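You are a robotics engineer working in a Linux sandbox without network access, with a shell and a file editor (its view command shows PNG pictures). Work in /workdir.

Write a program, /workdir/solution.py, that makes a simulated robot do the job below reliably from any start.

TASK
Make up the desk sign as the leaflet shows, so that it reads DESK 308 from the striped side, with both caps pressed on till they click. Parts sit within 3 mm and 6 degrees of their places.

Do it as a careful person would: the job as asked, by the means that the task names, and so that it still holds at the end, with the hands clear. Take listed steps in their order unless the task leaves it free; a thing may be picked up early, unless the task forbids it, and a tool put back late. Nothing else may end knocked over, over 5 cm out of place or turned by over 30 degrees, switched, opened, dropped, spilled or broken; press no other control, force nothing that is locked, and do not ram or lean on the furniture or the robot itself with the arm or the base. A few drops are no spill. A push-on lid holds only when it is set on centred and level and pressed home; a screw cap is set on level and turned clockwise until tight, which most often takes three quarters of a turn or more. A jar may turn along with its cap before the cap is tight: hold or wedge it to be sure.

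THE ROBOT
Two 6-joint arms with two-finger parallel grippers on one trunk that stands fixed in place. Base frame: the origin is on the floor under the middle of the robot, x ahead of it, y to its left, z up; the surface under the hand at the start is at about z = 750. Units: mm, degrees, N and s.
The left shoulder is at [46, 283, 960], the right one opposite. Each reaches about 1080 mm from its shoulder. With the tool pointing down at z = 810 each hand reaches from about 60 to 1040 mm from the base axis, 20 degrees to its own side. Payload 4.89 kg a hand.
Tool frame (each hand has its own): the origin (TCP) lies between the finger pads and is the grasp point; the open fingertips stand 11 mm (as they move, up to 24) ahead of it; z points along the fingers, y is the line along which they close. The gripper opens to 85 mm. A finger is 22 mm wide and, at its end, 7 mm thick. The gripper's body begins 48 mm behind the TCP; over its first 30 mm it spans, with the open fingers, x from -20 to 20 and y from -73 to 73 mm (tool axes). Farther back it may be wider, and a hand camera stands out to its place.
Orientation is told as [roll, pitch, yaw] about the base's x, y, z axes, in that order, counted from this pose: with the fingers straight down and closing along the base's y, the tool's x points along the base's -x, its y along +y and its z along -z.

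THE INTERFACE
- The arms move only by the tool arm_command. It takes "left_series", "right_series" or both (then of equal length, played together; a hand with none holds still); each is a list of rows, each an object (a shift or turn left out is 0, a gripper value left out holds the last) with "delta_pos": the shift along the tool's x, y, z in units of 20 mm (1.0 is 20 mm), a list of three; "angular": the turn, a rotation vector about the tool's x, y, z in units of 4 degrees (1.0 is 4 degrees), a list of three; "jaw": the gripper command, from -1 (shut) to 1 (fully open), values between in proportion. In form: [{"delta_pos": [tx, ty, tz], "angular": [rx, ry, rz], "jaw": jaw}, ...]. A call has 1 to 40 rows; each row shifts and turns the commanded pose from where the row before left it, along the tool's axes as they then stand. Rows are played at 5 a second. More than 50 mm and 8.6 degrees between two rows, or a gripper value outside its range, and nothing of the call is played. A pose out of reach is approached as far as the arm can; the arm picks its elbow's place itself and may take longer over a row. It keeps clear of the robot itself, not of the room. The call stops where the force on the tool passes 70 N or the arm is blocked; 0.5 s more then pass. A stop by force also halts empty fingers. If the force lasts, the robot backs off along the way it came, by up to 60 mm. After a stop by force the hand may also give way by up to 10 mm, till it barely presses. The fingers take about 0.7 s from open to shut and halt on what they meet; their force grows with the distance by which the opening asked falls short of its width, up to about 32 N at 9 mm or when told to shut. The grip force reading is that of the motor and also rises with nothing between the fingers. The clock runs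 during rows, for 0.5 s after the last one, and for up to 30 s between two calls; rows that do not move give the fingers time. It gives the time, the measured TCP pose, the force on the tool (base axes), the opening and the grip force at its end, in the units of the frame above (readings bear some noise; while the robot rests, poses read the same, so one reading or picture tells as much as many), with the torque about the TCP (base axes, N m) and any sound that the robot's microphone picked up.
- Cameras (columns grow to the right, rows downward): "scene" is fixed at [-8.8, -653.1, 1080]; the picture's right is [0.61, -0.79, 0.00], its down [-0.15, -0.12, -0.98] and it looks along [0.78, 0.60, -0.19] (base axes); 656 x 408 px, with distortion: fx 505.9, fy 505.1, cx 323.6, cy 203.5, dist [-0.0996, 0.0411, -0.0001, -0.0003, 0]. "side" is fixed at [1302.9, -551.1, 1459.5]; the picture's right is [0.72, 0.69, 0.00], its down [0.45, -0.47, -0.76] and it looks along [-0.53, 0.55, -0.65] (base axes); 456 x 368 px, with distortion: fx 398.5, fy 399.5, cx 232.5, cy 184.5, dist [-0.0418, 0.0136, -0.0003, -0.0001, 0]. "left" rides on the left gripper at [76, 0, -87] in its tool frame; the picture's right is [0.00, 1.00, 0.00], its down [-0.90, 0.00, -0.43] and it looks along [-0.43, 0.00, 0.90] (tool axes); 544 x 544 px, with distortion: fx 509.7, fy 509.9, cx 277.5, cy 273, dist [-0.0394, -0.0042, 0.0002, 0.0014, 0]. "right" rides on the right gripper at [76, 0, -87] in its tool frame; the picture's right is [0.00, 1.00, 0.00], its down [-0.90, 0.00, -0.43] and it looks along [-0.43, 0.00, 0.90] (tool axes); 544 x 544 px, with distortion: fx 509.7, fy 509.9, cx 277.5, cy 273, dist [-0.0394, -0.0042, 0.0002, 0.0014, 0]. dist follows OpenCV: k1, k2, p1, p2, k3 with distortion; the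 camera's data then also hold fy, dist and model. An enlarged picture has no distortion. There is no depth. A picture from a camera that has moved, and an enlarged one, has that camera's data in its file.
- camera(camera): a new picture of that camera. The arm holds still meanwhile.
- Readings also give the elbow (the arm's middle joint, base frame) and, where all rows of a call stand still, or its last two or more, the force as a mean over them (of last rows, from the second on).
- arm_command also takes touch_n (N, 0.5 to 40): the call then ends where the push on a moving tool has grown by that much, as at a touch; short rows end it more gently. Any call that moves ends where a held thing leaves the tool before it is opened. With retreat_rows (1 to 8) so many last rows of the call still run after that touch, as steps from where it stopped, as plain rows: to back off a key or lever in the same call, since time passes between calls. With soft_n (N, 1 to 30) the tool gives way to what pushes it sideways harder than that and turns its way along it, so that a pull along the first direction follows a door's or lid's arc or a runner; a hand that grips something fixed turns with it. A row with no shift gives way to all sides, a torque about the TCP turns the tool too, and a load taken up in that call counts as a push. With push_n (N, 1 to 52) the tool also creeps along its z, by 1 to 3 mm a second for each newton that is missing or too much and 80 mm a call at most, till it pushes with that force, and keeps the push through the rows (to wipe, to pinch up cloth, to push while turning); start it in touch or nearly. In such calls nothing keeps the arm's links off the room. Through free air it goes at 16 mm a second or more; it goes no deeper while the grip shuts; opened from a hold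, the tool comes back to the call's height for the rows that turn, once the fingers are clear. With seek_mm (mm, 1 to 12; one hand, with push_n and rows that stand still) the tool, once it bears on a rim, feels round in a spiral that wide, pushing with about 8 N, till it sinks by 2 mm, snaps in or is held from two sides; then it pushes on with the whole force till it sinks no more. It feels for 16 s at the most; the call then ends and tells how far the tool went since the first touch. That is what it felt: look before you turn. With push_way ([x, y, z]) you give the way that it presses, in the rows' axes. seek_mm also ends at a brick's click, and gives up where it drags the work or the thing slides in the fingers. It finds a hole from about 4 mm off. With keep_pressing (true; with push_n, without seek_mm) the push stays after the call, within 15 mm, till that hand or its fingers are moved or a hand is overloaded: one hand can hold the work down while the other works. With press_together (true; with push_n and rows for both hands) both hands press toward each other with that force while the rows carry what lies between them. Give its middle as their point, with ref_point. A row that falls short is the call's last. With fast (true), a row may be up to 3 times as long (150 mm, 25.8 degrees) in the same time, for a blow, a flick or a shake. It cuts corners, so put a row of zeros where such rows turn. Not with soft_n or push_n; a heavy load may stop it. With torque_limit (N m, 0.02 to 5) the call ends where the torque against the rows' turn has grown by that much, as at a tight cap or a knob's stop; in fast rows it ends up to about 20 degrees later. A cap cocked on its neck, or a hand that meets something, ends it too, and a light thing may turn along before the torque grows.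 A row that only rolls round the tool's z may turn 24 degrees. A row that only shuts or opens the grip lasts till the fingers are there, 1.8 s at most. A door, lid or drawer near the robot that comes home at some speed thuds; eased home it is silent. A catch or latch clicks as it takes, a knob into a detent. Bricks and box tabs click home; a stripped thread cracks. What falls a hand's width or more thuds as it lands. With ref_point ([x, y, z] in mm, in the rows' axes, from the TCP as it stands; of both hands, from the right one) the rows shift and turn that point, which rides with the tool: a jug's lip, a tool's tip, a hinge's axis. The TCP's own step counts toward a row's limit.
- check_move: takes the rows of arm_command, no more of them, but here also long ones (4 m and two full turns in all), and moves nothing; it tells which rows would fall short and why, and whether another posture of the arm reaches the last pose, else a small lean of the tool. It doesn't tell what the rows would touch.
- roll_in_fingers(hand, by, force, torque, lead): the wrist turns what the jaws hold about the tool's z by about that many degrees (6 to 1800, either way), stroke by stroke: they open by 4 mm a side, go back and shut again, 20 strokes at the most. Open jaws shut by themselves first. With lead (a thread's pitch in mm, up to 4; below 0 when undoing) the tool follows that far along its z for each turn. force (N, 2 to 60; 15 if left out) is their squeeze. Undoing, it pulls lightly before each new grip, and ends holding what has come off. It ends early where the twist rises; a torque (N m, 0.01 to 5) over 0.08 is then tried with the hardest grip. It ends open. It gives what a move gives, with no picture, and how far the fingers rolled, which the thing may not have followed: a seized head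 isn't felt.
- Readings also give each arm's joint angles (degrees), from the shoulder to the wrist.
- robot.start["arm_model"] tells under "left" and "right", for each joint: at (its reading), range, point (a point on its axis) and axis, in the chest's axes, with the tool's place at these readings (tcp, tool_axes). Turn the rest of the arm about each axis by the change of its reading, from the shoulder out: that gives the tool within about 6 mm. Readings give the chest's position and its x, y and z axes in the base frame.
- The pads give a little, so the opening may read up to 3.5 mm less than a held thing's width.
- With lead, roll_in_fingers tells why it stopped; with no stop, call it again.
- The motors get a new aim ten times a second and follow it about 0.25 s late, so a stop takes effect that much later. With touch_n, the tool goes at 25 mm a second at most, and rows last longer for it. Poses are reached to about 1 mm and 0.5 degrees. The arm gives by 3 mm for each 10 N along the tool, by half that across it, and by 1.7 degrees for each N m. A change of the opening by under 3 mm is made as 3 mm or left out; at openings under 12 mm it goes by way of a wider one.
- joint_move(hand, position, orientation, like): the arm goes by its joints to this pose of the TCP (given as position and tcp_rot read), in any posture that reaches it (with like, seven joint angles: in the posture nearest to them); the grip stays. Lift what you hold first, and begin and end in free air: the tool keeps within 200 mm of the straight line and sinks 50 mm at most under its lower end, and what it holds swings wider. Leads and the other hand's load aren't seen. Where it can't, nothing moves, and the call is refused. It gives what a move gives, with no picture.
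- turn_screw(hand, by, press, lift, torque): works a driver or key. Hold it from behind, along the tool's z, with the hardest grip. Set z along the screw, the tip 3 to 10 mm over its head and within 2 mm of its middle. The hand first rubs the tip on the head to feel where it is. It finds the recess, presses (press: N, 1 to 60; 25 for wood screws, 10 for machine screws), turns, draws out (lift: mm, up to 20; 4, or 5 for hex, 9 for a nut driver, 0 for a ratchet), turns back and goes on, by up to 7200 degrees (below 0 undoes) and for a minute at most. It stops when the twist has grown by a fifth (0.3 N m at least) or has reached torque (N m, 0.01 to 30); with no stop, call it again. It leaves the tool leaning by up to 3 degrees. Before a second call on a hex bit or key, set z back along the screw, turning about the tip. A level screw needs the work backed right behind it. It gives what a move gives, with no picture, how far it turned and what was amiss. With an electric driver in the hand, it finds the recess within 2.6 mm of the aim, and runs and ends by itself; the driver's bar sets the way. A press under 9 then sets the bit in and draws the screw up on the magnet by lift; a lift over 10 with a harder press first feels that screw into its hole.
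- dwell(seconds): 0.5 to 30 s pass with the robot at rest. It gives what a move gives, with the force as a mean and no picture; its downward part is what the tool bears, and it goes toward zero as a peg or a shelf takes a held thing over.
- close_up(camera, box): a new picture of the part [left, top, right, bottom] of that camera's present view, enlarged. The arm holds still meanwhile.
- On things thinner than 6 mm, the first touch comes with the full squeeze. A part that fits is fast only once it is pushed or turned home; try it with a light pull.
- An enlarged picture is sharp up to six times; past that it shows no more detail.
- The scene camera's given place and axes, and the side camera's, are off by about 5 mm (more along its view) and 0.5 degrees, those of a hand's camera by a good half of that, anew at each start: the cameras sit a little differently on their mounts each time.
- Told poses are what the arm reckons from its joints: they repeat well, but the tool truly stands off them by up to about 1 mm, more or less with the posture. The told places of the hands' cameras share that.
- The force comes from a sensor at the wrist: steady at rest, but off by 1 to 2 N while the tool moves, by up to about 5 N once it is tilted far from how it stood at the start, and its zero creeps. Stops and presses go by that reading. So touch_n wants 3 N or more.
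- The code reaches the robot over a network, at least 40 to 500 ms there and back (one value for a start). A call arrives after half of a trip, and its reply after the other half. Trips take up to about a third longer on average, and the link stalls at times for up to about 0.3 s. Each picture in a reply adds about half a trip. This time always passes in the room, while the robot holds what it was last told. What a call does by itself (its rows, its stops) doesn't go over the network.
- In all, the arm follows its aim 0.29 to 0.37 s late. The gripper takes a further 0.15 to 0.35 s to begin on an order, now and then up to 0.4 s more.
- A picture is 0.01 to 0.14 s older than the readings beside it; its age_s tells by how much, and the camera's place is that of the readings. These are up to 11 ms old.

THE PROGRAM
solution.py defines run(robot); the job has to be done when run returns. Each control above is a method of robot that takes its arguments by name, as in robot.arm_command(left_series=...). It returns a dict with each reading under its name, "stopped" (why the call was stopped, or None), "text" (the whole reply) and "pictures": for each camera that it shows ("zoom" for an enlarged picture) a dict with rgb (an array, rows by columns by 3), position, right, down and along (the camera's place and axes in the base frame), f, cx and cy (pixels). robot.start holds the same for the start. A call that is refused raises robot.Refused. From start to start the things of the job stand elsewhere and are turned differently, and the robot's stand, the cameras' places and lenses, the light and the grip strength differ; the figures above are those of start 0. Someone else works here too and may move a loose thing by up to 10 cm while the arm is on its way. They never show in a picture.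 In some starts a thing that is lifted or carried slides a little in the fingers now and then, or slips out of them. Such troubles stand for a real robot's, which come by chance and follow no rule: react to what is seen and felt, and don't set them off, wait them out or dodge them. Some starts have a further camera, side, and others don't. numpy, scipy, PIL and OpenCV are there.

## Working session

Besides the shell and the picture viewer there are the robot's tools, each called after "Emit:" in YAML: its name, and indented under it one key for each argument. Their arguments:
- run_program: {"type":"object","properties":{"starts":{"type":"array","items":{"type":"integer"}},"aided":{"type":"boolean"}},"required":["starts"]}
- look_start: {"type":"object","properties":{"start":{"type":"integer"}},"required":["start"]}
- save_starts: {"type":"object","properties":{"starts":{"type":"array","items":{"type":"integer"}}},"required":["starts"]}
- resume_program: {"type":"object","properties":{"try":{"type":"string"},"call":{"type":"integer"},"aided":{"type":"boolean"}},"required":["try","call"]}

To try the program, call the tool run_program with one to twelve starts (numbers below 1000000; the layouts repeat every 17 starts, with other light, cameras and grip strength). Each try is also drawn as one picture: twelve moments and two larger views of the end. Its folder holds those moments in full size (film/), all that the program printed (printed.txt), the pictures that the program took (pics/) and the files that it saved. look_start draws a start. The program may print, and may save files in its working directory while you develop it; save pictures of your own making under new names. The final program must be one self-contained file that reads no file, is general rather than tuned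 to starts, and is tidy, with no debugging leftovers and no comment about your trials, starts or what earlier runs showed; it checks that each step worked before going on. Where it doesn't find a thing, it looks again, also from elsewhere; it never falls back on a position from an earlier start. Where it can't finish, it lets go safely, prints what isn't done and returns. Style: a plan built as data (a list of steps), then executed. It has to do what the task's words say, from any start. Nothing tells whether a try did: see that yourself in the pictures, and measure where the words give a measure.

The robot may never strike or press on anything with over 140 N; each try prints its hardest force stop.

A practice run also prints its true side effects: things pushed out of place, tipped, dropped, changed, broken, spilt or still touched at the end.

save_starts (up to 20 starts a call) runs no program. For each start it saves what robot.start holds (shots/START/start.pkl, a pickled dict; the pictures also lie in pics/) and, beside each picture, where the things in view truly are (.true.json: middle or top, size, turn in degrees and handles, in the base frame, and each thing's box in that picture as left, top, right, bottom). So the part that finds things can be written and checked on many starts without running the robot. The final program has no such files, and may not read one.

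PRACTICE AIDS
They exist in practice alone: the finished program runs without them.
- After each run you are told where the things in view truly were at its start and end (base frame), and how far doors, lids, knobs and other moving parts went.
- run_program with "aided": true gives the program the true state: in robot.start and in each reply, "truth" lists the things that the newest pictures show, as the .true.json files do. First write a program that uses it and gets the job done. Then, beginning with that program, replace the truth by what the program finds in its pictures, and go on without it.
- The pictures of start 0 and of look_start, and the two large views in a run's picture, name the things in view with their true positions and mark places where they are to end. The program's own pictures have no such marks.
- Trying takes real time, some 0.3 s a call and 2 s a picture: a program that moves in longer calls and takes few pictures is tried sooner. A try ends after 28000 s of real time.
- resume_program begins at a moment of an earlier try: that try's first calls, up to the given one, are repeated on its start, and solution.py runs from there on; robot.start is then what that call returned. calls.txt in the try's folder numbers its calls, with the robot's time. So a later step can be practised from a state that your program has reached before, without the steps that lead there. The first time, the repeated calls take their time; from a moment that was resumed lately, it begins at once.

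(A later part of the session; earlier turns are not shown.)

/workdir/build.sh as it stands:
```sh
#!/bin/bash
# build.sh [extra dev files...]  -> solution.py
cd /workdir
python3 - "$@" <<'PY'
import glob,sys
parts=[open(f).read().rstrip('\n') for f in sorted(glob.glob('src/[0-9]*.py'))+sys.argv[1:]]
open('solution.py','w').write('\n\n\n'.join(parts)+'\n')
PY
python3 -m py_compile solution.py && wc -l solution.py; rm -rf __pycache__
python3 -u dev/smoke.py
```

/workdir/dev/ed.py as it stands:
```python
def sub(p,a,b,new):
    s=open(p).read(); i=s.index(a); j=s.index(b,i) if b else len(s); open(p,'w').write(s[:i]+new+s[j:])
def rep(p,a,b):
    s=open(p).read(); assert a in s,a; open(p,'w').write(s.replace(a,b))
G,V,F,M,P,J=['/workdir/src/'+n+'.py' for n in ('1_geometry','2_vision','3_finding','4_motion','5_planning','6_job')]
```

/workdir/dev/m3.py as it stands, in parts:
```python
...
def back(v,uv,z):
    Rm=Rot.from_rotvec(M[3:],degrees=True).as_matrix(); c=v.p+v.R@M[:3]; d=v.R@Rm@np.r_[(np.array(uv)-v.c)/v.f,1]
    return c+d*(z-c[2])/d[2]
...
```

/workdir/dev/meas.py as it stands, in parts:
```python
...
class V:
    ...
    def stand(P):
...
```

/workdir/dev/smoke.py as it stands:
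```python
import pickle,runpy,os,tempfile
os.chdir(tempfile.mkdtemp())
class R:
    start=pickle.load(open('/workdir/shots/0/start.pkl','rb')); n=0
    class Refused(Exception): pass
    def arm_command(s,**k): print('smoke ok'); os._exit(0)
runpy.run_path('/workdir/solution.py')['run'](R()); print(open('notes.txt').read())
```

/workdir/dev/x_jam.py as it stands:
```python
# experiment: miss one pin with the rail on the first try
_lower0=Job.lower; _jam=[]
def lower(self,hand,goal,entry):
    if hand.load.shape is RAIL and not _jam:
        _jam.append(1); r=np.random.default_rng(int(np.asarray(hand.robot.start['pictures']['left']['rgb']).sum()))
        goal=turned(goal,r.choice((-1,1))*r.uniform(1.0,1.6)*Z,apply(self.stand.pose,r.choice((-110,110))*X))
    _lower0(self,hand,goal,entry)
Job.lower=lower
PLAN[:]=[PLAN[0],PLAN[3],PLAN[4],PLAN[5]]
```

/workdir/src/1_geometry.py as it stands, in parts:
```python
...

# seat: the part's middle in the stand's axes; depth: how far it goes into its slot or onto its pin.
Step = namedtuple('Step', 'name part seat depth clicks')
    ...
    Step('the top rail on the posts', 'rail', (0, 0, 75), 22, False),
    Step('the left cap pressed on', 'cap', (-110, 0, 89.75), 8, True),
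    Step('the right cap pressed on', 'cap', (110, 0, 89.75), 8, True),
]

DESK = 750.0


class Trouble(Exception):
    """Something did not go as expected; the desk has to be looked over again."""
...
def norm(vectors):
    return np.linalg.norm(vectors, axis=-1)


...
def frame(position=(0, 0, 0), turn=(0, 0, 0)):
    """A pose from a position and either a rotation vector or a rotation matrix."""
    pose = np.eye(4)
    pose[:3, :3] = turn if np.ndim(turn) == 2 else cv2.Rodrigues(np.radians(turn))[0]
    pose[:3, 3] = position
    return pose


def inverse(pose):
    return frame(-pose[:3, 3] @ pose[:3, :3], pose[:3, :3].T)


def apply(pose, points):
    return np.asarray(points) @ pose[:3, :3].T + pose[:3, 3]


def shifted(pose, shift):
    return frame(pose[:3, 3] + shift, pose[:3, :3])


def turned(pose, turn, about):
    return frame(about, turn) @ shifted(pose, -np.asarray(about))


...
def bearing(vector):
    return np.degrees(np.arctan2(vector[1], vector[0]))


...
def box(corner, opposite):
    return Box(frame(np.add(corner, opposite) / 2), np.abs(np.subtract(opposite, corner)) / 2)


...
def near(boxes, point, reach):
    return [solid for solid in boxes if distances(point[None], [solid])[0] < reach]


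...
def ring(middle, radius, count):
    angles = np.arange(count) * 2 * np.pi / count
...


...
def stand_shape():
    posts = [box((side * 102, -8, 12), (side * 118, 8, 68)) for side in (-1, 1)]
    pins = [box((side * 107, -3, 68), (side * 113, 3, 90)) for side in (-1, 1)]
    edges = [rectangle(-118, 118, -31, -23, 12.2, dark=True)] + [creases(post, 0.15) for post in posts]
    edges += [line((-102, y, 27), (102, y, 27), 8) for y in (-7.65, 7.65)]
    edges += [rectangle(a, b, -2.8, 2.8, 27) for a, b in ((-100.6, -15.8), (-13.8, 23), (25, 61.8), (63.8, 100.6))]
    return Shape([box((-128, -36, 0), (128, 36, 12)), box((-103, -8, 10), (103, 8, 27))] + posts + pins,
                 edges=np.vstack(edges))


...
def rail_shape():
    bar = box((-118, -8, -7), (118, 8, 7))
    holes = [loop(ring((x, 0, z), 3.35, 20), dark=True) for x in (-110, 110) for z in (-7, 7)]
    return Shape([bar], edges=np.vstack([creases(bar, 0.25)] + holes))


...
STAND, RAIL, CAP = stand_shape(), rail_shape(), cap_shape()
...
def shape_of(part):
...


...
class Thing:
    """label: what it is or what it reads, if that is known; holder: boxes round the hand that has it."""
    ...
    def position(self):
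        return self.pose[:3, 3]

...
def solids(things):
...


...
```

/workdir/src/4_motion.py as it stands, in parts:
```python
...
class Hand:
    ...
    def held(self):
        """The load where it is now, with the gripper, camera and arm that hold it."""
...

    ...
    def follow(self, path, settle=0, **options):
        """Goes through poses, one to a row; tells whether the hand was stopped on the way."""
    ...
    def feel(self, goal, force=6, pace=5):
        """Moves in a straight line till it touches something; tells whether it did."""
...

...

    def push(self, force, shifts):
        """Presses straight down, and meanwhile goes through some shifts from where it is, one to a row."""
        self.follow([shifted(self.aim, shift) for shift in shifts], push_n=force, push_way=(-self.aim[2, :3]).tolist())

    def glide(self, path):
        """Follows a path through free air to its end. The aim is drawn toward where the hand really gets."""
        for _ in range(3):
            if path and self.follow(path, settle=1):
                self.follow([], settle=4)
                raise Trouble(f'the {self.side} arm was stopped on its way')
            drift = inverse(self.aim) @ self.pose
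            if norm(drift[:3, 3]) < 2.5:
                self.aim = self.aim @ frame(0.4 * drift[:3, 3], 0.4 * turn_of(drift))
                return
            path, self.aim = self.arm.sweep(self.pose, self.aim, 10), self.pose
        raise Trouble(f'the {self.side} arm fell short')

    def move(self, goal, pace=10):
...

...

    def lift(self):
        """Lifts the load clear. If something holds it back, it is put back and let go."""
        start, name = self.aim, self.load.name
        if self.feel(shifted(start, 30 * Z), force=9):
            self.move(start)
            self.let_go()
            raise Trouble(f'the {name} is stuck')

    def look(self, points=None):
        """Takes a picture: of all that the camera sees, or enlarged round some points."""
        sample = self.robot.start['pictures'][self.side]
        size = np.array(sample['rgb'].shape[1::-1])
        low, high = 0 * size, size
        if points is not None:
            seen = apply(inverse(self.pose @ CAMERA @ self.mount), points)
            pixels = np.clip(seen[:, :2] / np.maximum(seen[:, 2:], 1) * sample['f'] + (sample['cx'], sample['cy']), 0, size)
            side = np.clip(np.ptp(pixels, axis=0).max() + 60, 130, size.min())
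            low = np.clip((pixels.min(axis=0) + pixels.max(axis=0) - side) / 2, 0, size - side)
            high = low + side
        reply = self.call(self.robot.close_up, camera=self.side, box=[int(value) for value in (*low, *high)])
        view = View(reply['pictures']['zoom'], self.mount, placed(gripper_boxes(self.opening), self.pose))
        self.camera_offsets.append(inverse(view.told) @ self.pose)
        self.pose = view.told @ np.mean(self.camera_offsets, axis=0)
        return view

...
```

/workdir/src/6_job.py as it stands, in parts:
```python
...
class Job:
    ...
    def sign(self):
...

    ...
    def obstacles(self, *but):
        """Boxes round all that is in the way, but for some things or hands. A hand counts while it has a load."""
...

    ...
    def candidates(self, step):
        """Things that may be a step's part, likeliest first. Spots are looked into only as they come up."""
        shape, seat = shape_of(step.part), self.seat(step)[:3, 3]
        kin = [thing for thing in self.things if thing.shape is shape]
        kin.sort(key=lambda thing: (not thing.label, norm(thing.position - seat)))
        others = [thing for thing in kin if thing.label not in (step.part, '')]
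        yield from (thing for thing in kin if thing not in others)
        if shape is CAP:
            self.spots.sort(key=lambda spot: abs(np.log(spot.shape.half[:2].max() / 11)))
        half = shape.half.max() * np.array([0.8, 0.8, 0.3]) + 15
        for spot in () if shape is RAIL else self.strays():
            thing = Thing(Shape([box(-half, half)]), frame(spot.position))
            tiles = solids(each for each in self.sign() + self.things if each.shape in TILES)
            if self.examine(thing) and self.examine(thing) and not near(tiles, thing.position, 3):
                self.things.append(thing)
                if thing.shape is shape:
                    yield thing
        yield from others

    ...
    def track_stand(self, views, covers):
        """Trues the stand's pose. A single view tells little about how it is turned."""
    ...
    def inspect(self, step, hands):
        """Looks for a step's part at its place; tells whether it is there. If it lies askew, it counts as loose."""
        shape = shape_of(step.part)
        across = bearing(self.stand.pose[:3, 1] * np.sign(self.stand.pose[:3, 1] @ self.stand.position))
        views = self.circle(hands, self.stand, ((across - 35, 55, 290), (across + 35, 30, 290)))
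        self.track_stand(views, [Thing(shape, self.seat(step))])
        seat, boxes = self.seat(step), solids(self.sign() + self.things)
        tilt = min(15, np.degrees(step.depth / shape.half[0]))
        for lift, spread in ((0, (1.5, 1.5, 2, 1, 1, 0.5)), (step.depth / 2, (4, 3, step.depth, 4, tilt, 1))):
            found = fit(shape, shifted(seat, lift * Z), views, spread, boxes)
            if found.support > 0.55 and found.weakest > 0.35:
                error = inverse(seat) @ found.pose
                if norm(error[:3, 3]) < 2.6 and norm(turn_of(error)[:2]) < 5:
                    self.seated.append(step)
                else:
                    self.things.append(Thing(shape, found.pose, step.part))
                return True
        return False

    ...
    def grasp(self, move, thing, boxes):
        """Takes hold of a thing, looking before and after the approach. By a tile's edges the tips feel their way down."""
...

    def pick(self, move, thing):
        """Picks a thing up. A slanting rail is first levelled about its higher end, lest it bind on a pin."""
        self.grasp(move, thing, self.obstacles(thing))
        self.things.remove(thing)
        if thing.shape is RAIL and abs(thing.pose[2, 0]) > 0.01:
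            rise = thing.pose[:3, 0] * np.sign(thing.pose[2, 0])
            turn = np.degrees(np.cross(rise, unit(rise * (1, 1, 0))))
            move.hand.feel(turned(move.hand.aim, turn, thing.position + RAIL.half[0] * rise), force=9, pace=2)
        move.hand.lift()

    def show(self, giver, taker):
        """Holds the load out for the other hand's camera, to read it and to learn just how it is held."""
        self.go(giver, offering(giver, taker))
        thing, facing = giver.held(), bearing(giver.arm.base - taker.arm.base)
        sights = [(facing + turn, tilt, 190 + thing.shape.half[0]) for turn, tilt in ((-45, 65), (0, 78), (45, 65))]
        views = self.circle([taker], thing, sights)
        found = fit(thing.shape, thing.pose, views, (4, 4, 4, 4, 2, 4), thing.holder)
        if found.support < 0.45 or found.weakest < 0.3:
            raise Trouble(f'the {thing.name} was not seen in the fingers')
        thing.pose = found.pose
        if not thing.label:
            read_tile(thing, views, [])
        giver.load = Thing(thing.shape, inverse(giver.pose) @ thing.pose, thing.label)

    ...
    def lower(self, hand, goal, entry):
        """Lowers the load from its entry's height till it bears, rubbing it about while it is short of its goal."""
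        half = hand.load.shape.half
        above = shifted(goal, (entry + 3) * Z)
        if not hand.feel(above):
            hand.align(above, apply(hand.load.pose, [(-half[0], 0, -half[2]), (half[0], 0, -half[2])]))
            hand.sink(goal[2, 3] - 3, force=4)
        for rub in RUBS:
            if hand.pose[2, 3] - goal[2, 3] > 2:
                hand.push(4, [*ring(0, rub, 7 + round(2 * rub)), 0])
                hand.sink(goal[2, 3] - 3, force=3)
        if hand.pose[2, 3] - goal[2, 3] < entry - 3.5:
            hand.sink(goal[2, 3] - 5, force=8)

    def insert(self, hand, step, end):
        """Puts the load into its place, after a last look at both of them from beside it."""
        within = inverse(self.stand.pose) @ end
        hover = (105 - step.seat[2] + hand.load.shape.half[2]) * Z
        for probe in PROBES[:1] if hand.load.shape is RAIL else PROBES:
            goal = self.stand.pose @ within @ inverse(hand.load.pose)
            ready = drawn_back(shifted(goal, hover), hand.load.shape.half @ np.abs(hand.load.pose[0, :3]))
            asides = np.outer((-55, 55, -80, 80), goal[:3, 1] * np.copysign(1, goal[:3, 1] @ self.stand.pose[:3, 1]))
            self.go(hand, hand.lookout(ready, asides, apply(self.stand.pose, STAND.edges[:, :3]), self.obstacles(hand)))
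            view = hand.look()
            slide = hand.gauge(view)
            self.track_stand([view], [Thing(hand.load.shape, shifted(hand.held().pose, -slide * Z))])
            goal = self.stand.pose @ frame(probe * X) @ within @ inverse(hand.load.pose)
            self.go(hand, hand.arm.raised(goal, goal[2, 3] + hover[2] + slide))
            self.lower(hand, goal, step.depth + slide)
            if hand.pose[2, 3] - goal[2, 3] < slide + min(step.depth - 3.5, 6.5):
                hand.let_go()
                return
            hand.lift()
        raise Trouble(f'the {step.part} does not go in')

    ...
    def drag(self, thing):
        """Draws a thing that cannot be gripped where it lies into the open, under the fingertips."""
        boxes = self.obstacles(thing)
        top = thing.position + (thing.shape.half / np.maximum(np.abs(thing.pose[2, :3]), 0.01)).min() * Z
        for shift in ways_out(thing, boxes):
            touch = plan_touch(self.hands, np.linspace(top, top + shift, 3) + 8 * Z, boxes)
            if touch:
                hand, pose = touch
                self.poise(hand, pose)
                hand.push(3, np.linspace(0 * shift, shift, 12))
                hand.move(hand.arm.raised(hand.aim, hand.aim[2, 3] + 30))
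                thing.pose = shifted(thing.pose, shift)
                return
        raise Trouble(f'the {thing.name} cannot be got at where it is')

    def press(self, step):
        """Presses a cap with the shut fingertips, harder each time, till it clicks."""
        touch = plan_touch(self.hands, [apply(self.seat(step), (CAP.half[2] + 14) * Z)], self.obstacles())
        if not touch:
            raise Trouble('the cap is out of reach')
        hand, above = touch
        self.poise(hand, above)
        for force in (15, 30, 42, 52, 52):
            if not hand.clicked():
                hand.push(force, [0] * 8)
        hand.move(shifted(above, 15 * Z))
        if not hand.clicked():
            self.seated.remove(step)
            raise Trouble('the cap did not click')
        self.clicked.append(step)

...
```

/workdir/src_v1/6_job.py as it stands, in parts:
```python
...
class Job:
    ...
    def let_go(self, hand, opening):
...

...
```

```bash
cd /workdir/dev && python3 - <<'E'
from ed import *
sub(M,'    def push(self, force, shifts):','    def glide(','''    def push(self, force, motions):
        """Presses straight down, and meanwhile goes through some motions from where it is, one to a row."""
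        self.follow([motion @ self.aim for motion in motions], push_n=force, push_way=(-self.aim[2, :3]).tolist())

''')
rep(J,'hand.push(4, [*ring(0, rub, 7 + round(2 * rub)), 0])','hand.push(4, map(frame, [*ring(0, rub, 7 + round(2 * rub)), 0]))')
rep(J,'hand.push(3, np.linspace(0 * shift, shift, 12))','hand.push(4, map(frame, np.linspace(0 * shift, shift, 12)))')
rep(J,'hand.push(force, [0] * 8)','hand.push(force, [frame()] * 8)')
sub(M,'    def lift(self):','    def look(self','''    def lift(self):
        """Lifts the load clear and tells whether that worked; if something holds it back, it is put back."""
        start = self.aim
        stuck = self.feel(shifted(start, 30 * Z), force=9)
        if stuck:
            self.move(start)
        return not stuck

''')
sub(J,'    def pick(self, move, thing):','    def show(','''    def swing(self, hand):
        """Swings a rail that binds on one pin about that pin, so that its higher end drops over the other."""
        rail = hand.held().pose
        pin = apply(rail, -np.sign(rail[2, 0]) * PIN * X)
        askew = (bearing(self.stand.pose[:3, 0]) - bearing(rail[:3, 0]) + 90) % 180 - 90
        angles = np.r_[np.linspace(0, askew, 8), askew + 0.8 * np.sin(np.linspace(0, 2 * np.pi, 16))]
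        hand.push(4, [turned(frame(), angle * Z, pin) for angle in angles])

    def pick(self, move, thing):
        self.grasp(move, thing, self.obstacles(thing))
        self.things.remove(thing)
        if not move.hand.lift():
            if thing.shape is RAIL and near(solids([self.stand]), thing.position - 60 * Z, 15):
                self.swing(move.hand)
            move.hand.let_go()
            raise Trouble(f'the {thing.name} was stuck')

''')
rep(J,'''            if hand.pose[2, 3] - goal[2, 3] < slide + min(step.depth - 3.5, 6.5):
                hand.let_go()
                return
            hand.lift()
''','''            if hand.pose[2, 3] - goal[2, 3] < slide + min(step.depth - 3.5, 6.5) or not hand.lift():
                hand.let_go()
                return
''')
rep(J,'''                error = inverse(seat) @ found.pose
''','''                self.things = [thing for thing in self.things if norm(thing.position - found.pose[:3, 3]) > 10]
                error = inverse(seat) @ found.pose
''')
rep(G,'''# seat: the part's middle''','''# The height of the desk, and how far the stand's two pins are from its middle.
DESK = 750.0
PIN = 110.0

# seat: the part's middle''')
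rep(G,"(-110, 0, 89.75)","(-PIN, 0, 89.75)"); rep(G,"(110, 0, 89.75)","(PIN, 0, 89.75)")
rep(G,"]\n\nDESK = 750.0\n","]\n")
rep(G,"box((side * 107, -3, 68), (side * 113, 3, 90))","box((side * PIN - 3, -3, 68), (side * PIN + 3, 3, 90))")
rep(G,"box((side * 102, -8, 12), (side * 118, 8, 68))","box((side * PIN - 8, -8, 12), (side * PIN + 8, 8, 68))")
rep(G,"for x in (-110, 110)","for x in (-PIN, PIN)")
E
sed -n '/def inspect/,/return False/p' ../src/6_job.py; grep -n "inspect\|thing <RAIL\|fit.*RAIL \[[0-9]*, [0-9]*\]" ../runs/028_start84/log.txt | tail -8 | cut -c1-170
```

```text
    def inspect(self, step, hands):
        """Looks for a step's part at its place; tells whether it is there. If it lies askew, it counts as loose."""
        shape = shape_of(step.part)
        across = bearing(self.stand.pose[:3, 1] * np.sign(self.stand.pose[:3, 1] @ self.stand.position))
        views = self.circle(hands, self.stand, ((across - 35, 55, 290), (across + 35, 30, 290)))
        self.track_stand(views, [Thing(shape, self.seat(step))])
        seat, boxes = self.seat(step), solids(self.sign() + self.things)
        tilt = min(15, np.degrees(step.depth / shape.half[0]))
        for lift, spread in ((0, (1.5, 1.5, 2, 1, 1, 0.5)), (step.depth / 2, (4, 3, step.depth, 4, tilt, 1))):
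            found = fit(shape, shifted(seat, lift * Z), views, spread, boxes)
            if found.support > 0.55 and found.weakest > 0.35:
                self.things = [thing for thing in self.things if norm(thing.position - found.pose[:3, 3]) > 10]
                error = inverse(seat) @ found.pose
                if norm(error[:3, 3]) < 2.6 and norm(turn_of(error)[:2]) < 5:
                    self.seated.append(step)
                else:
                    self.things.append(Thing(shape, found.pose, step.part))
                return True
        return False
255:>> inspect the 8 tile in its slot 
263:<< inspect True cpu 0.2
437:   thing <RAIL rail [675.4   5.8 824.6][64.6  0.1  0. ]> [118.   8.   7.]
442:>> inspect the top rail on the posts 
449:   fit150 RAIL [179, 181] [674.7   6.3 825.2][64.4 -0.   0. ] d [-0.4  0.1  0.3] [ 0. -0.  0.] sup 0.86 0.65 n 375
450:<< inspect True cpu 0.3
509:>> inspect the left cap pressed on 
517:<< inspect True cpu 0.3
```

```bash
cd /workdir/dev && python3 - <<'E'
from ed import *
rep(J,'near(solids([self.stand]), thing.position - 60 * Z, 15)','thing.position[2] > DESK + 70')
rep(J,'''        seat, boxes = self.seat(step), solids(self.sign() + self.things)
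''','''        boxes = solids(self.sign() + [thing for thing in self.things if thing.label != step.part])
''')
rep(J,'''        shape = shape_of(step.part)
        across =''','''        shape, seat = shape_of(step.part), self.seat(step)
        across =''')
rep(J,'''        self.track_stand(views, [Thing(shape, self.seat(step))])
''','''        self.track_stand(views, [Thing(shape, seat)])
        seat = self.seat(step)
''')
E
echo "TRIES=5" >> x_jam.py; cd .. && ./build.sh dev/x_jam.py dev/harness.py
```

```text
1924 solution.py
smoke ok
```

Emit:
run_program:
  starts: [81,82,79,86,88,90]
  aided: true

```text
start 81: the program ran to its end; ended at 618 s after 278 calls; force stops 0; side effects: none; picture: runs/029_start81/film.png
truly, at the start (base frame, mm): sign stand middle [890.0, -44.0, 795.0], turned 91.0 degrees; word tile middle [874.0, -367.0, 784.0], turned -94.0 degrees; number three tile middle [869.0, -442.0, 784.0], turned -94.0 degrees; number zero tile middle [835.0, 139.0, 784.0], turned -92.0 degrees; number eight tile middle [839.0, 249.0, 784.0], turned -92.0 degrees; top rail middle [683.0, -3.0, 757.0], turned -93.0 degrees; post cap middle [783.0, -117.0, 758.0], turned 51.0 degrees; post cap middle [774.0, 28.0, 758.0], turned -90.0 degrees; slotted block middle [874.0, -367.0, 759.0], turned -94.0 degrees; number six tile middle [879.0, -292.0, 784.0], turned -94.0 degrees; number five tile middle [837.0, 194.0, 784.0], turned -92.0 degrees; slotted block middle [837.0, 194.0, 759.0], turned -92.0 degrees
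truly, at the end (base frame, mm): sign stand middle [889.0, -44.0, 795.0], turned 91.0 degrees; word tile middle [890.0, -102.0, 794.0], turned 91.0 degrees; number three tile middle [869.0, -442.0, 784.0], turned -94.0 degrees; number zero tile middle [835.0, 139.0, 784.0], turned -92.0 degrees; number eight tile middle [888.0, 38.0, 794.0], turned 91.0 degrees; top rail middle [889.0, -44.0, 825.0], turned -89.0 degrees; post cap middle [783.0, -117.0, 758.0], turned 51.0 degrees; post cap middle [891.0, -153.0, 840.0], turned -118.0 degrees

start 82: the program ran to its end; ended at 566 s after 260 calls; force stops 0; side effects: none; picture: runs/029_start82/film.png
truly, at the start (base frame, mm): sign stand middle [852.0, 33.0, 795.0], turned 53.0 degrees; word tile middle [908.0, -292.0, 784.0], turned -94.0 degrees; number three tile middle [902.0, -367.0, 784.0], turned -94.0 degrees; number zero tile middle [809.0, 222.0, 784.0], turned -121.0 degrees; number eight tile middle [866.0, 316.0, 784.0], turned -121.0 degrees; top rail middle [638.0, 47.0, 757.0], turned 61.0 degrees; post cap middle [780.0, -132.0, 758.0], turned -90.0 degrees; post cap middle [936.0, -154.0, 758.0], turned 97.0 degrees; number six tile middle [914.0, -218.0, 784.0], turned -94.0 degrees; number five tile middle [838.0, 269.0, 784.0], turned -121.0 degrees; slotted block middle [908.0, -292.0, 759.0], turned -94.0 degrees; slotted block middle [838.0, 269.0, 759.0], turned -121.0 degrees
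truly, at the end (base frame, mm): sign stand middle [852.0, 33.0, 795.0], turned 53.0 degrees; word tile middle [816.0, -13.0, 794.0], turned 53.0 degrees; number three tile middle [902.0, -367.0, 784.0], turned -94.0 degrees; number zero tile middle [809.0, 222.0, 784.0], turned -121.0 degrees; number eight tile middle [901.0, 98.0, 794.0], turned 52.0 degrees; top rail middle [852.0, 33.0, 825.0], turned 53.0 degrees; post cap middle [785.0, -54.0, 840.0], turned -97.0 degrees; post cap middle [936.0, -154.0, 758.0], turned 97.0 degrees

start 79: the program ran to its end; ended at 515 s after 252 calls; force stops 0; side effects: none; picture: runs/029_start79/film.png
truly, at the start (base frame, mm): sign stand middle [696.0, 112.0, 795.0], turned -106.0 degrees; word tile middle [862.0, -269.0, 784.0], turned -57.0 degrees; number three tile middle [903.0, -332.0, 784.0], turned -57.0 degrees; number zero tile middle [835.0, 157.0, 784.0], turned -103.0 degrees; number eight tile middle [859.0, 264.0, 784.0], turned -103.0 degrees; top rail middle [654.0, -179.0, 757.0], turned 136.0 degrees; post cap middle [750.0, -340.0, 758.0], turned 137.0 degrees; post cap middle [792.0, -424.0, 758.0], turned 97.0 degrees; number six tile middle [821.0, -206.0, 784.0], turned -57.0 degrees; slotted block middle [862.0, -269.0, 759.0], turned -57.0 degrees; number five tile middle [847.0, 211.0, 784.0], turned -103.0 degrees; slotted block middle [847.0, 211.0, 759.0], turned -103.0 degrees
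truly, at the end (base frame, mm): sign stand middle [696.0, 111.0, 795.0], turned -107.0 degrees; word tile middle [713.0, 167.0, 794.0], turned -107.0 degrees; number three tile middle [903.0, -332.0, 784.0], turned -57.0 degrees; number zero tile middle [835.0, 157.0, 784.0], turned -103.0 degrees; number eight tile middle [672.0, 33.0, 794.0], turned -107.0 degrees; top rail middle [696.0, 111.0, 825.0], turned -107.0 degrees; post cap middle [727.0, 217.0, 840.0], turned -179.0 degrees; post cap middle [792.0, -424.0, 758.0], turned 97.0 degrees

start 86: the program ran to its end; ended at 613 s after 259 calls; force stops 0; side effects: none; picture: runs/029_start86/film.png
truly, at the start (base frame, mm): sign stand middle [527.0, -291.0, 795.0], turned -68.0 degrees; word tile middle [891.0, -411.0, 784.0], turned -104.0 degrees; number three tile middle [873.0, -484.0, 784.0], turned -104.0 degrees; number zero tile middle [630.0, 113.0, 784.0], turned -116.0 degrees; number eight tile middle [678.0, 212.0, 784.0], turned -116.0 degrees; top rail middle [795.0, 7.0, 757.0], turned -120.0 degrees; post cap middle [777.0, -195.0, 758.0], turned 0.0 degrees; post cap middle [843.0, -198.0, 758.0], turned 122.0 degrees; number five tile middle [654.0, 163.0, 784.0], turned -116.0 degrees; slotted block middle [654.0, 163.0, 759.0], turned -116.0 degrees; slotted block middle [891.0, -411.0, 759.0], turned -104.0 degrees
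truly, at the end (base frame, mm): sign stand middle [527.0, -291.0, 795.0], turned -68.0 degrees; word tile middle [505.0, -237.0, 794.0], turned -68.0 degrees; number three tile middle [873.0, -484.0, 784.0], turned -104.0 degrees; number zero tile middle [630.0, 113.0, 784.0], turned -116.0 degrees; number eight tile middle [558.0, -367.0, 794.0], turned -68.0 degrees; top rail middle [527.0, -291.0, 825.0], turned 112.0 degrees; post cap middle [485.0, -189.0, 840.0], turned 22.0 degrees; post cap middle [843.0, -198.0, 758.0], turned 122.0 degrees

start 88: the program ran to its end; ended at 603 s after 280 calls; force stops 0; side effects: none; picture: runs/029_start88/film.png
truly, at the start (base frame, mm): sign stand middle [844.0, -119.0, 795.0], turned -71.0 degrees; word tile middle [709.0, -394.0, 784.0], turned -92.0 degrees; number three tile middle [705.0, -469.0, 784.0], turned -92.0 degrees; number zero tile middle [830.0, 152.0, 784.0], turned -58.0 degrees; number eight tile middle [771.0, 245.0, 784.0], turned -58.0 degrees; top rail middle [646.0, -25.0, 757.0], turned -122.0 degrees; post cap middle [887.0, -282.0, 758.0], turned -146.0 degrees; post cap middle [547.0, -195.0, 758.0], turned -132.0 degrees; number five tile middle [801.0, 198.0, 784.0], turned -58.0 degrees; number six tile middle [712.0, -319.0, 784.0], turned -92.0 degrees; slotted block middle [709.0, -394.0, 759.0], turned -92.0 degrees; slotted block middle [801.0, 198.0, 759.0], turned -58.0 degrees
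truly, at the end (base frame, mm): sign stand middle [843.0, -119.0, 795.0], turned -72.0 degrees; word tile middle [825.0, -64.0, 794.0], turned -72.0 degrees; number three tile middle [705.0, -469.0, 784.0], turned -92.0 degrees; number zero tile middle [830.0, 152.0, 784.0], turned -58.0 degrees; number eight tile middle [868.0, -198.0, 794.0], turned -72.0 degrees; top rail middle [843.0, -119.0, 825.0], turned 108.0 degrees; post cap middle [809.0, -14.0, 840.0], turned -98.0 degrees; post cap middle [547.0, -195.0, 758.0], turned -132.0 degrees

start 90: the program ran to its end; ended at 549 s after 254 calls; force stops 0; side effects: none; picture: runs/029_start90/film.png
truly, at the start (base frame, mm): sign stand middle [846.0, 34.0, 795.0], turned -1.0 degrees; word tile middle [854.0, -263.0, 784.0], turned -74.0 degrees; number three tile middle [875.0, -335.0, 784.0], turned -74.0 degrees; number zero tile middle [708.0, 206.0, 784.0], turned -122.0 degrees; number eight tile middle [766.0, 300.0, 784.0], turned -122.0 degrees; top rail middle [769.0, -57.0, 757.0], turned 2.0 degrees; post cap middle [942.0, -179.0, 758.0], turned 71.0 degrees; post cap middle [776.0, -294.0, 758.0], turned 74.0 degrees; number six tile middle [833.0, -191.0, 784.0], turned -74.0 degrees; slotted block middle [854.0, -263.0, 759.0], turned -74.0 degrees; number five tile middle [737.0, 253.0, 784.0], turned -122.0 degrees; slotted block middle [737.0, 253.0, 759.0], turned -122.0 degrees
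truly, at the end (base frame, mm): sign stand middle [846.0, 34.0, 795.0], turned -1.0 degrees; word tile middle [788.0, 36.0, 794.0], turned -1.0 degrees; number three tile middle [875.0, -335.0, 784.0], turned -74.0 degrees; number zero tile middle [708.0, 206.0, 784.0], turned -122.0 degrees; number eight tile middle [928.0, 32.0, 794.0], turned -1.0 degrees; top rail middle [846.0, 34.0, 825.0], turned -1.0 degrees; post cap middle [736.0, 37.0, 840.0], turned 99.0 degrees; post cap middle [776.0, -294.0, 758.0], turned 74.0 degrees
```

```bash
cd /workdir && W=300 dev/nt 029 | grep -v '^$'; rm -rf src_v4; cp -r src src_v4; ./build.sh dev/harness.py
```

```text
== 79
350s pick rail was stuck|END 515.0s undone 0|
== 81
245s set_down|435s pick rail was stuck|END 617.7s undone 0|
== 82
313s insert rail does not go in|327s set_down|END 565.6s undone 0|
== 86
341s insert rail does not go in|354s set_down|END 612.8s undone 0|
== 88
367s pick rail was stuck|END 602.9s undone 0|
== 90
383s pick rail was stuck|END 549.1s undone 0|
1912 solution.py
smoke ok
```

Emit:
run_program:
  starts: [91,92,93,94,95,96,97,98,99,100,101,102]
  aided: true

```text
start 91: the program ran to its end; ended at 822 s after 335 calls; force stops 0; side effects: none; picture: runs/030_start91/film.png
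truly, at the start (base frame, mm): sign stand middle [651.0, 32.0, 795.0], turned 120.0 degrees; word tile middle [806.0, -273.0, 784.0], turned -75.0 degrees; number three tile middle [825.0, -346.0, 784.0], turned -75.0 degrees; number zero tile middle [880.0, 147.0, 784.0], turned -103.0 degrees; number eight tile middle [904.0, 254.0, 784.0], turned -103.0 degrees; top rail middle [810.0, 301.0, 757.0], turned -96.0 degrees; post cap middle [687.0, -337.0, 758.0], turned 82.0 degrees; post cap middle [662.0, -170.0, 758.0], turned -131.0 degrees; number six tile middle [787.0, -200.0, 784.0], turned -75.0 degrees; slotted block middle [806.0, -273.0, 759.0], turned -75.0 degrees; number five tile middle [892.0, 200.0, 784.0], turned -103.0 degrees; slotted block middle [892.0, 200.0, 759.0], turned -103.0 degrees
truly, at the end (base frame, mm): sign stand middle [651.0, 32.0, 795.0], turned 120.0 degrees; word tile middle [680.0, -18.0, 794.0], turned 120.0 degrees; number three tile middle [648.0, 37.0, 794.0], turned 120.0 degrees; number zero tile middle [629.0, 70.0, 794.0], turned 120.0 degrees; number eight tile middle [610.0, 103.0, 794.0], turned 120.0 degrees; top rail middle [651.0, 32.0, 825.0], turned 120.0 degrees; post cap middle [596.0, 128.0, 840.0], turned 111.0 degrees; post cap middle [705.0, -63.0, 840.0], turned -132.0 degrees

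start 92: the program ran to its end; ended at 553 s after 282 calls; force stops 0; side effects: none; picture: runs/030_start92/film.png
truly, at the start (base frame, mm): sign stand middle [885.0, -78.0, 795.0], turned -168.0 degrees; word tile middle [869.0, -293.0, 784.0], turned -68.0 degrees; number three tile middle [896.0, -363.0, 784.0], turned -68.0 degrees; number zero tile middle [793.0, 260.0, 784.0], turned -122.0 degrees; number eight tile middle [851.0, 354.0, 784.0], turned -122.0 degrees; top rail middle [582.0, -18.0, 757.0], turned 102.0 degrees; post cap middle [713.0, -285.0, 758.0], turned -15.0 degrees; post cap middle [704.0, 61.0, 758.0], turned -28.0 degrees; number five tile middle [822.0, 307.0, 784.0], turned -122.0 degrees; number six tile middle [841.0, -223.0, 784.0], turned -68.0 degrees; slotted block middle [869.0, -293.0, 759.0], turned -68.0 degrees; slotted block middle [822.0, 307.0, 759.0], turned -122.0 degrees
truly, at the end (base frame, mm): sign stand middle [885.0, -78.0, 795.0], turned -168.0 degrees; word tile middle [942.0, -66.0, 794.0], turned -168.0 degrees; number three tile middle [881.0, -79.0, 794.0], turned -168.0 degrees; number zero tile middle [843.0, -87.0, 794.0], turned -168.0 degrees; number eight tile middle [804.0, -95.0, 794.0], turned -169.0 degrees; top rail middle [885.0, -78.0, 825.0], turned 12.0 degrees; post cap middle [777.0, -100.0, 840.0], turned 0.0 degrees; post cap middle [993.0, -55.0, 840.0], turned -46.0 degrees

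start 93: the program ran to its end; ended at 587 s after 285 calls; force stops 0; side effects: none; picture: runs/030_start93/film.png
truly, at the start (base frame, mm): sign stand middle [816.0, -11.0, 795.0], turned -140.0 degrees; word tile middle [902.0, -271.0, 784.0], turned -93.0 degrees; number three tile middle [898.0, -346.0, 784.0], turned -93.0 degrees; number zero tile middle [894.0, 227.0, 784.0], turned -73.0 degrees; number eight tile middle [863.0, 332.0, 784.0], turned -73.0 degrees; top rail middle [768.0, 332.0, 757.0], turned 76.0 degrees; post cap middle [789.0, -410.0, 758.0], turned -170.0 degrees; post cap middle [839.0, -350.0, 758.0], turned 0.0 degrees; number five tile middle [878.0, 280.0, 784.0], turned -73.0 degrees; slotted block middle [878.0, 280.0, 759.0], turned -73.0 degrees; slotted block middle [902.0, -271.0, 759.0], turned -93.0 degrees; number six tile middle [906.0, -196.0, 784.0], turned -93.0 degrees; desk sign leaflet middle [1096.0, 246.0, 883.0], turned -82.0 degrees
truly, at the end (base frame, mm): sign stand middle [816.0, -11.0, 795.0], turned -140.0 degrees; word tile middle [861.0, 26.0, 794.0], turned -140.0 degrees; number three tile middle [812.0, -14.0, 794.0], turned -140.0 degrees; number zero tile middle [783.0, -39.0, 794.0], turned -140.0 degrees; number eight tile middle [753.0, -64.0, 794.0], turned -140.0 degrees; top rail middle [816.0, -11.0, 825.0], turned 40.0 degrees; post cap middle [731.0, -82.0, 840.0], turned -160.0 degrees; post cap middle [900.0, 59.0, 840.0], turned 40.0 degrees

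start 94: the program ran to its end; ended at 713 s after 384 calls; force stops 0; side effects: none; picture: runs/030_start94/film.png
truly, at the start (base frame, mm): sign stand middle [850.0, -61.0, 795.0], turned -171.0 degrees; word tile middle [851.0, -251.0, 784.0], turned -99.0 degrees; number three tile middle [839.0, -325.0, 784.0], turned -99.0 degrees; number zero tile middle [804.0, 253.0, 784.0], turned -103.0 degrees; number eight tile middle [829.0, 360.0, 784.0], turned -103.0 degrees; top rail middle [646.0, 69.0, 757.0], turned 7.0 degrees; post cap middle [960.0, -222.0, 758.0], turned -144.0 degrees; post cap middle [678.0, -267.0, 758.0], turned 7.0 degrees; number five tile middle [816.0, 306.0, 784.0], turned -103.0 degrees; slotted block middle [816.0, 306.0, 759.0], turned -103.0 degrees
truly, at the end (base frame, mm): sign stand middle [850.0, -61.0, 795.0], turned -172.0 degrees; word tile middle [908.0, -52.0, 794.0], turned -172.0 degrees; number three tile middle [845.0, -62.0, 794.0], turned -172.0 degrees; number zero tile middle [807.0, -67.0, 794.0], turned -172.0 degrees; number eight tile middle [769.0, -73.0, 794.0], turned -172.0 degrees; top rail middle [850.0, -61.0, 825.0], turned 8.0 degrees; post cap middle [958.0, -45.0, 840.0], turned -137.0 degrees; post cap middle [741.0, -77.0, 840.0], turned 16.0 degrees

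start 95: the program ran to its end; ended at 764 s after 341 calls; force stops 0; side effects: none; picture: runs/030_start95/film.png
truly, at the start (base frame, mm): sign stand middle [709.0, 86.0, 795.0], turned 95.0 degrees; word tile middle [939.0, -255.0, 784.0], turned -51.0 degrees; number three tile middle [986.0, -314.0, 784.0], turned -51.0 degrees; number zero tile middle [915.0, 277.0, 784.0], turned -113.0 degrees; number eight tile middle [958.0, 379.0, 784.0], turned -113.0 degrees; top rail middle [795.0, 277.0, 757.0], turned -86.0 degrees; post cap middle [827.0, -106.0, 758.0], turned 162.0 degrees; post cap middle [726.0, -145.0, 758.0], turned -53.0 degrees
truly, at the end (base frame, mm): sign stand middle [709.0, 86.0, 795.0], turned 95.0 degrees; word tile middle [715.0, 28.0, 794.0], turned 95.0 degrees; number three tile middle [709.0, 90.0, 794.0], turned 95.0 degrees; number zero tile middle [705.0, 130.0, 794.0], turned 95.0 degrees; number eight tile middle [702.0, 168.0, 794.0], turned 95.0 degrees; top rail middle [710.0, 86.0, 825.0], turned -85.0 degrees; post cap middle [699.0, 196.0, 840.0], turned -162.0 degrees; post cap middle [719.0, -23.0, 840.0], turned -44.0 degrees

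start 96: the program ran to its end; ended at 585 s after 284 calls; force stops 0; side effects: none; picture: runs/030_start96/film.png
truly, at the start (base frame, mm): sign stand middle [696.0, 112.0, 795.0], turned -106.0 degrees; word tile middle [862.0, -269.0, 784.0], turned -57.0 degrees; number three tile middle [903.0, -332.0, 784.0], turned -57.0 degrees; number zero tile middle [835.0, 157.0, 784.0], turned -103.0 degrees; number eight tile middle [859.0, 264.0, 784.0], turned -103.0 degrees; top rail middle [654.0, -179.0, 757.0], turned 136.0 degrees; post cap middle [750.0, -340.0, 758.0], turned 137.0 degrees; post cap middle [792.0, -424.0, 758.0], turned 97.0 degrees; number five tile middle [847.0, 211.0, 784.0], turned -103.0 degrees; slotted block middle [847.0, 211.0, 759.0], turned -103.0 degrees; number six tile middle [821.0, -206.0, 784.0], turned -57.0 degrees; slotted block middle [862.0, -269.0, 759.0], turned -57.0 degrees
truly, at the end (base frame, mm): sign stand middle [696.0, 112.0, 795.0], turned -106.0 degrees; word tile middle [713.0, 168.0, 794.0], turned -106.0 degrees; number three tile middle [695.0, 108.0, 794.0], turned -106.0 degrees; number zero tile middle [684.0, 71.0, 794.0], turned -106.0 degrees; number eight tile middle [673.0, 33.0, 794.0], turned -107.0 degrees; top rail middle [696.0, 112.0, 825.0], turned -107.0 degrees; post cap middle [727.0, 218.0, 840.0], turned -179.0 degrees; post cap middle [665.0, 7.0, 840.0], turned 111.0 degrees

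start 97: the program ran to its end; ended at 1088 s after 479 calls; force stops 0; side effects: none; picture: runs/030_start97/film.png
truly, at the start (base frame, mm): sign stand middle [837.0, 37.0, 795.0], turned -179.0 degrees; word tile middle [827.0, -223.0, 784.0], turned -109.0 degrees; number three tile middle [803.0, -294.0, 784.0], turned -109.0 degrees; number zero tile middle [814.0, 309.0, 784.0], turned -114.0 degrees; number eight tile middle [858.0, 410.0, 784.0], turned -114.0 degrees; top rail middle [667.0, 88.0, 757.0], turned 92.0 degrees; post cap middle [1019.0, -133.0, 758.0], turned 84.0 degrees; post cap middle [729.0, -146.0, 758.0], turned -52.0 degrees; number five tile middle [836.0, 359.0, 784.0], turned -114.0 degrees; slotted block middle [836.0, 359.0, 759.0], turned -114.0 degrees; slotted block middle [827.0, -223.0, 759.0], turned -109.0 degrees; number six tile middle [851.0, -152.0, 784.0], turned -109.0 degrees
truly, at the end (base frame, mm): sign stand middle [837.0, 37.0, 795.0], turned -179.0 degrees; word tile middle [894.0, 38.0, 794.0], turned -179.0 degrees; number three tile middle [832.0, 37.0, 794.0], turned -179.0 degrees; number zero tile middle [793.0, 36.0, 794.0], turned -179.0 degrees; number eight tile middle [754.0, 36.0, 794.0], turned -179.0 degrees; top rail middle [837.0, 37.0, 825.0], turned -179.0 degrees; post cap middle [947.0, 38.0, 840.0], turned 84.0 degrees; post cap middle [727.0, 36.0, 840.0], turned -51.0 degrees

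start 98: the program ran to its end; ended at 641 s after 312 calls; force stops 0; side effects: none; picture: runs/030_start98/film.png
truly, at the start (base frame, mm): sign stand middle [890.0, -44.0, 795.0], turned 91.0 degrees; word tile middle [874.0, -367.0, 784.0], turned -94.0 degrees; number three tile middle [869.0, -442.0, 784.0], turned -94.0 degrees; number zero tile middle [835.0, 139.0, 784.0], turned -92.0 degrees; number eight tile middle [839.0, 249.0, 784.0], turned -92.0 degrees; top rail middle [683.0, -3.0, 757.0], turned -93.0 degrees; post cap middle [783.0, -117.0, 758.0], turned 51.0 degrees; post cap middle [774.0, 28.0, 758.0], turned -90.0 degrees; number six tile middle [879.0, -292.0, 784.0], turned -94.0 degrees; slotted block middle [874.0, -367.0, 759.0], turned -94.0 degrees; number five tile middle [837.0, 194.0, 784.0], turned -92.0 degrees; slotted block middle [837.0, 194.0, 759.0], turned -92.0 degrees
truly, at the end (base frame, mm): sign stand middle [890.0, -44.0, 795.0], turned 91.0 degrees; word tile middle [891.0, -102.0, 794.0], turned 92.0 degrees; number three tile middle [890.0, -39.0, 794.0], turned 91.0 degrees; number zero tile middle [889.0, 0.0, 794.0], turned 92.0 degrees; number eight tile middle [888.0, 39.0, 794.0], turned 92.0 degrees; top rail middle [890.0, -44.0, 825.0], turned -89.0 degrees; post cap middle [893.0, -154.0, 840.0], turned 53.0 degrees; post cap middle [887.0, 66.0, 840.0], turned -88.0 degrees

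start 99: the program ran to its end; ended at 598 s after 300 calls; force stops 0; side effects: none; picture: runs/030_start99/film.png
truly, at the start (base frame, mm): sign stand middle [852.0, 34.0, 795.0], turned 53.0 degrees; word tile middle [908.0, -292.0, 784.0], turned -94.0 degrees; number three tile middle [903.0, -367.0, 784.0], turned -94.0 degrees; number zero tile middle [809.0, 222.0, 784.0], turned -121.0 degrees; number eight tile middle [866.0, 316.0, 784.0], turned -121.0 degrees; top rail middle [638.0, 47.0, 757.0], turned 61.0 degrees; post cap middle [780.0, -132.0, 758.0], turned -89.0 degrees; post cap middle [936.0, -153.0, 758.0], turned 97.0 degrees; number six tile middle [914.0, -217.0, 784.0], turned -94.0 degrees; slotted block middle [908.0, -292.0, 759.0], turned -94.0 degrees; number five tile middle [837.0, 269.0, 784.0], turned -121.0 degrees; slotted block middle [837.0, 269.0, 759.0], turned -121.0 degrees
truly, at the end (base frame, mm): sign stand middle [852.0, 34.0, 795.0], turned 53.0 degrees; word tile middle [817.0, -13.0, 794.0], turned 53.0 degrees; number three tile middle [855.0, 37.0, 794.0], turned 53.0 degrees; number zero tile middle [878.0, 68.0, 794.0], turned 53.0 degrees; number eight tile middle [901.0, 99.0, 794.0], turned 53.0 degrees; top rail middle [852.0, 34.0, 825.0], turned 53.0 degrees; post cap middle [785.0, -54.0, 840.0], turned -97.0 degrees; post cap middle [918.0, 121.0, 840.0], turned 149.0 degrees

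start 100: the program ran to its end; ended at 705 s after 360 calls; force stops 0; side effects: none; picture: runs/030_start100/film.png
truly, at the start (base frame, mm): sign stand middle [869.0, -198.0, 795.0], turned -173.0 degrees; word tile middle [659.0, -345.0, 784.0], turned -93.0 degrees; number three tile middle [655.0, -420.0, 784.0], turned -93.0 degrees; number zero tile middle [876.0, 21.0, 784.0], turned -52.0 degrees; number eight tile middle [809.0, 109.0, 784.0], turned -52.0 degrees; top rail middle [632.0, -21.0, 757.0], turned 67.0 degrees; post cap middle [792.0, -52.0, 758.0], turned 134.0 degrees; post cap middle [767.0, -341.0, 758.0], turned -131.0 degrees; slotted block middle [659.0, -345.0, 759.0], turned -93.0 degrees; number six tile middle [663.0, -270.0, 784.0], turned -93.0 degrees; number five tile middle [843.0, 65.0, 784.0], turned -52.0 degrees; slotted block middle [843.0, 65.0, 759.0], turned -52.0 degrees
truly, at the end (base frame, mm): sign stand middle [810.0, -161.0, 795.0], turned -172.0 degrees; word tile middle [868.0, -153.0, 794.0], turned -172.0 degrees; number three tile middle [806.0, -161.0, 794.0], turned -172.0 degrees; number zero tile middle [768.0, -167.0, 794.0], turned -172.0 degrees; number eight tile middle [729.0, -172.0, 794.0], turned -172.0 degrees; top rail middle [811.0, -161.0, 825.0], turned 8.0 degrees; post cap middle [919.0, -146.0, 840.0], turned 110.0 degrees; post cap middle [701.0, -176.0, 840.0], turned -124.0 degrees

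start 101: the program ran to its end; ended at 608 s after 279 calls; force stops 0; side effects: none; picture: runs/030_start101/film.png
truly, at the start (base frame, mm): sign stand middle [676.0, 8.0, 795.0], turned 64.0 degrees; word tile middle [793.0, -309.0, 784.0], turned -55.0 degrees; number three tile middle [836.0, -371.0, 784.0], turned -55.0 degrees; number zero tile middle [878.0, 162.0, 784.0], turned -61.0 degrees; number eight tile middle [825.0, 258.0, 784.0], turned -61.0 degrees; top rail middle [955.0, 197.0, 757.0], turned 98.0 degrees; post cap middle [913.0, -224.0, 758.0], turned 89.0 degrees; post cap middle [864.0, -81.0, 758.0], turned 179.0 degrees; number six tile middle [750.0, -248.0, 784.0], turned -55.0 degrees; number five tile middle [852.0, 210.0, 784.0], turned -61.0 degrees; slotted block middle [793.0, -309.0, 759.0], turned -55.0 degrees; slotted block middle [852.0, 210.0, 759.0], turned -61.0 degrees
truly, at the end (base frame, mm): sign stand middle [676.0, 8.0, 795.0], turned 64.0 degrees; word tile middle [651.0, -45.0, 794.0], turned 64.0 degrees; number three tile middle [678.0, 11.0, 794.0], turned 64.0 degrees; number zero tile middle [695.0, 46.0, 794.0], turned 64.0 degrees; number eight tile middle [712.0, 81.0, 794.0], turned 64.0 degrees; top rail middle [676.0, 7.0, 825.0], turned -116.0 degrees; post cap middle [724.0, 107.0, 840.0], turned 123.0 degrees; post cap middle [628.0, -92.0, 840.0], turned -176.0 degrees

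start 102: the program ran to its end; ended at 729 s after 364 calls; force stops 0; side effects: none; picture: runs/030_start102/film.png
truly, at the start (base frame, mm): sign stand middle [661.0, 11.0, 795.0], turned -131.0 degrees; word tile middle [944.0, -287.0, 784.0], turned -101.0 degrees; number three tile middle [930.0, -361.0, 784.0], turned -101.0 degrees; number zero tile middle [834.0, 150.0, 784.0], turned -106.0 degrees; number eight tile middle [865.0, 256.0, 784.0], turned -106.0 degrees; top rail middle [705.0, -308.0, 757.0], turned 66.0 degrees; post cap middle [847.0, 1.0, 758.0], turned -76.0 degrees; post cap middle [820.0, -116.0, 758.0], turned -11.0 degrees; number five tile middle [849.0, 203.0, 784.0], turned -106.0 degrees; slotted block middle [849.0, 203.0, 759.0], turned -106.0 degrees; slotted block middle [944.0, -287.0, 759.0], turned -101.0 degrees; number six tile middle [959.0, -214.0, 784.0], turned -101.0 degrees
truly, at the end (base frame, mm): sign stand middle [661.0, 11.0, 795.0], turned -131.0 degrees; word tile middle [699.0, 55.0, 794.0], turned -131.0 degrees; number three tile middle [658.0, 7.0, 794.0], turned -131.0 degrees; number zero tile middle [633.0, -22.0, 794.0], turned -131.0 degrees; number eight tile middle [608.0, -51.0, 794.0], turned -131.0 degrees; top rail middle [661.0, 11.0, 825.0], turned 49.0 degrees; post cap middle [732.0, 94.0, 840.0], turned -56.0 degrees; post cap middle [589.0, -73.0, 840.0], turned -82.0 degrees
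```

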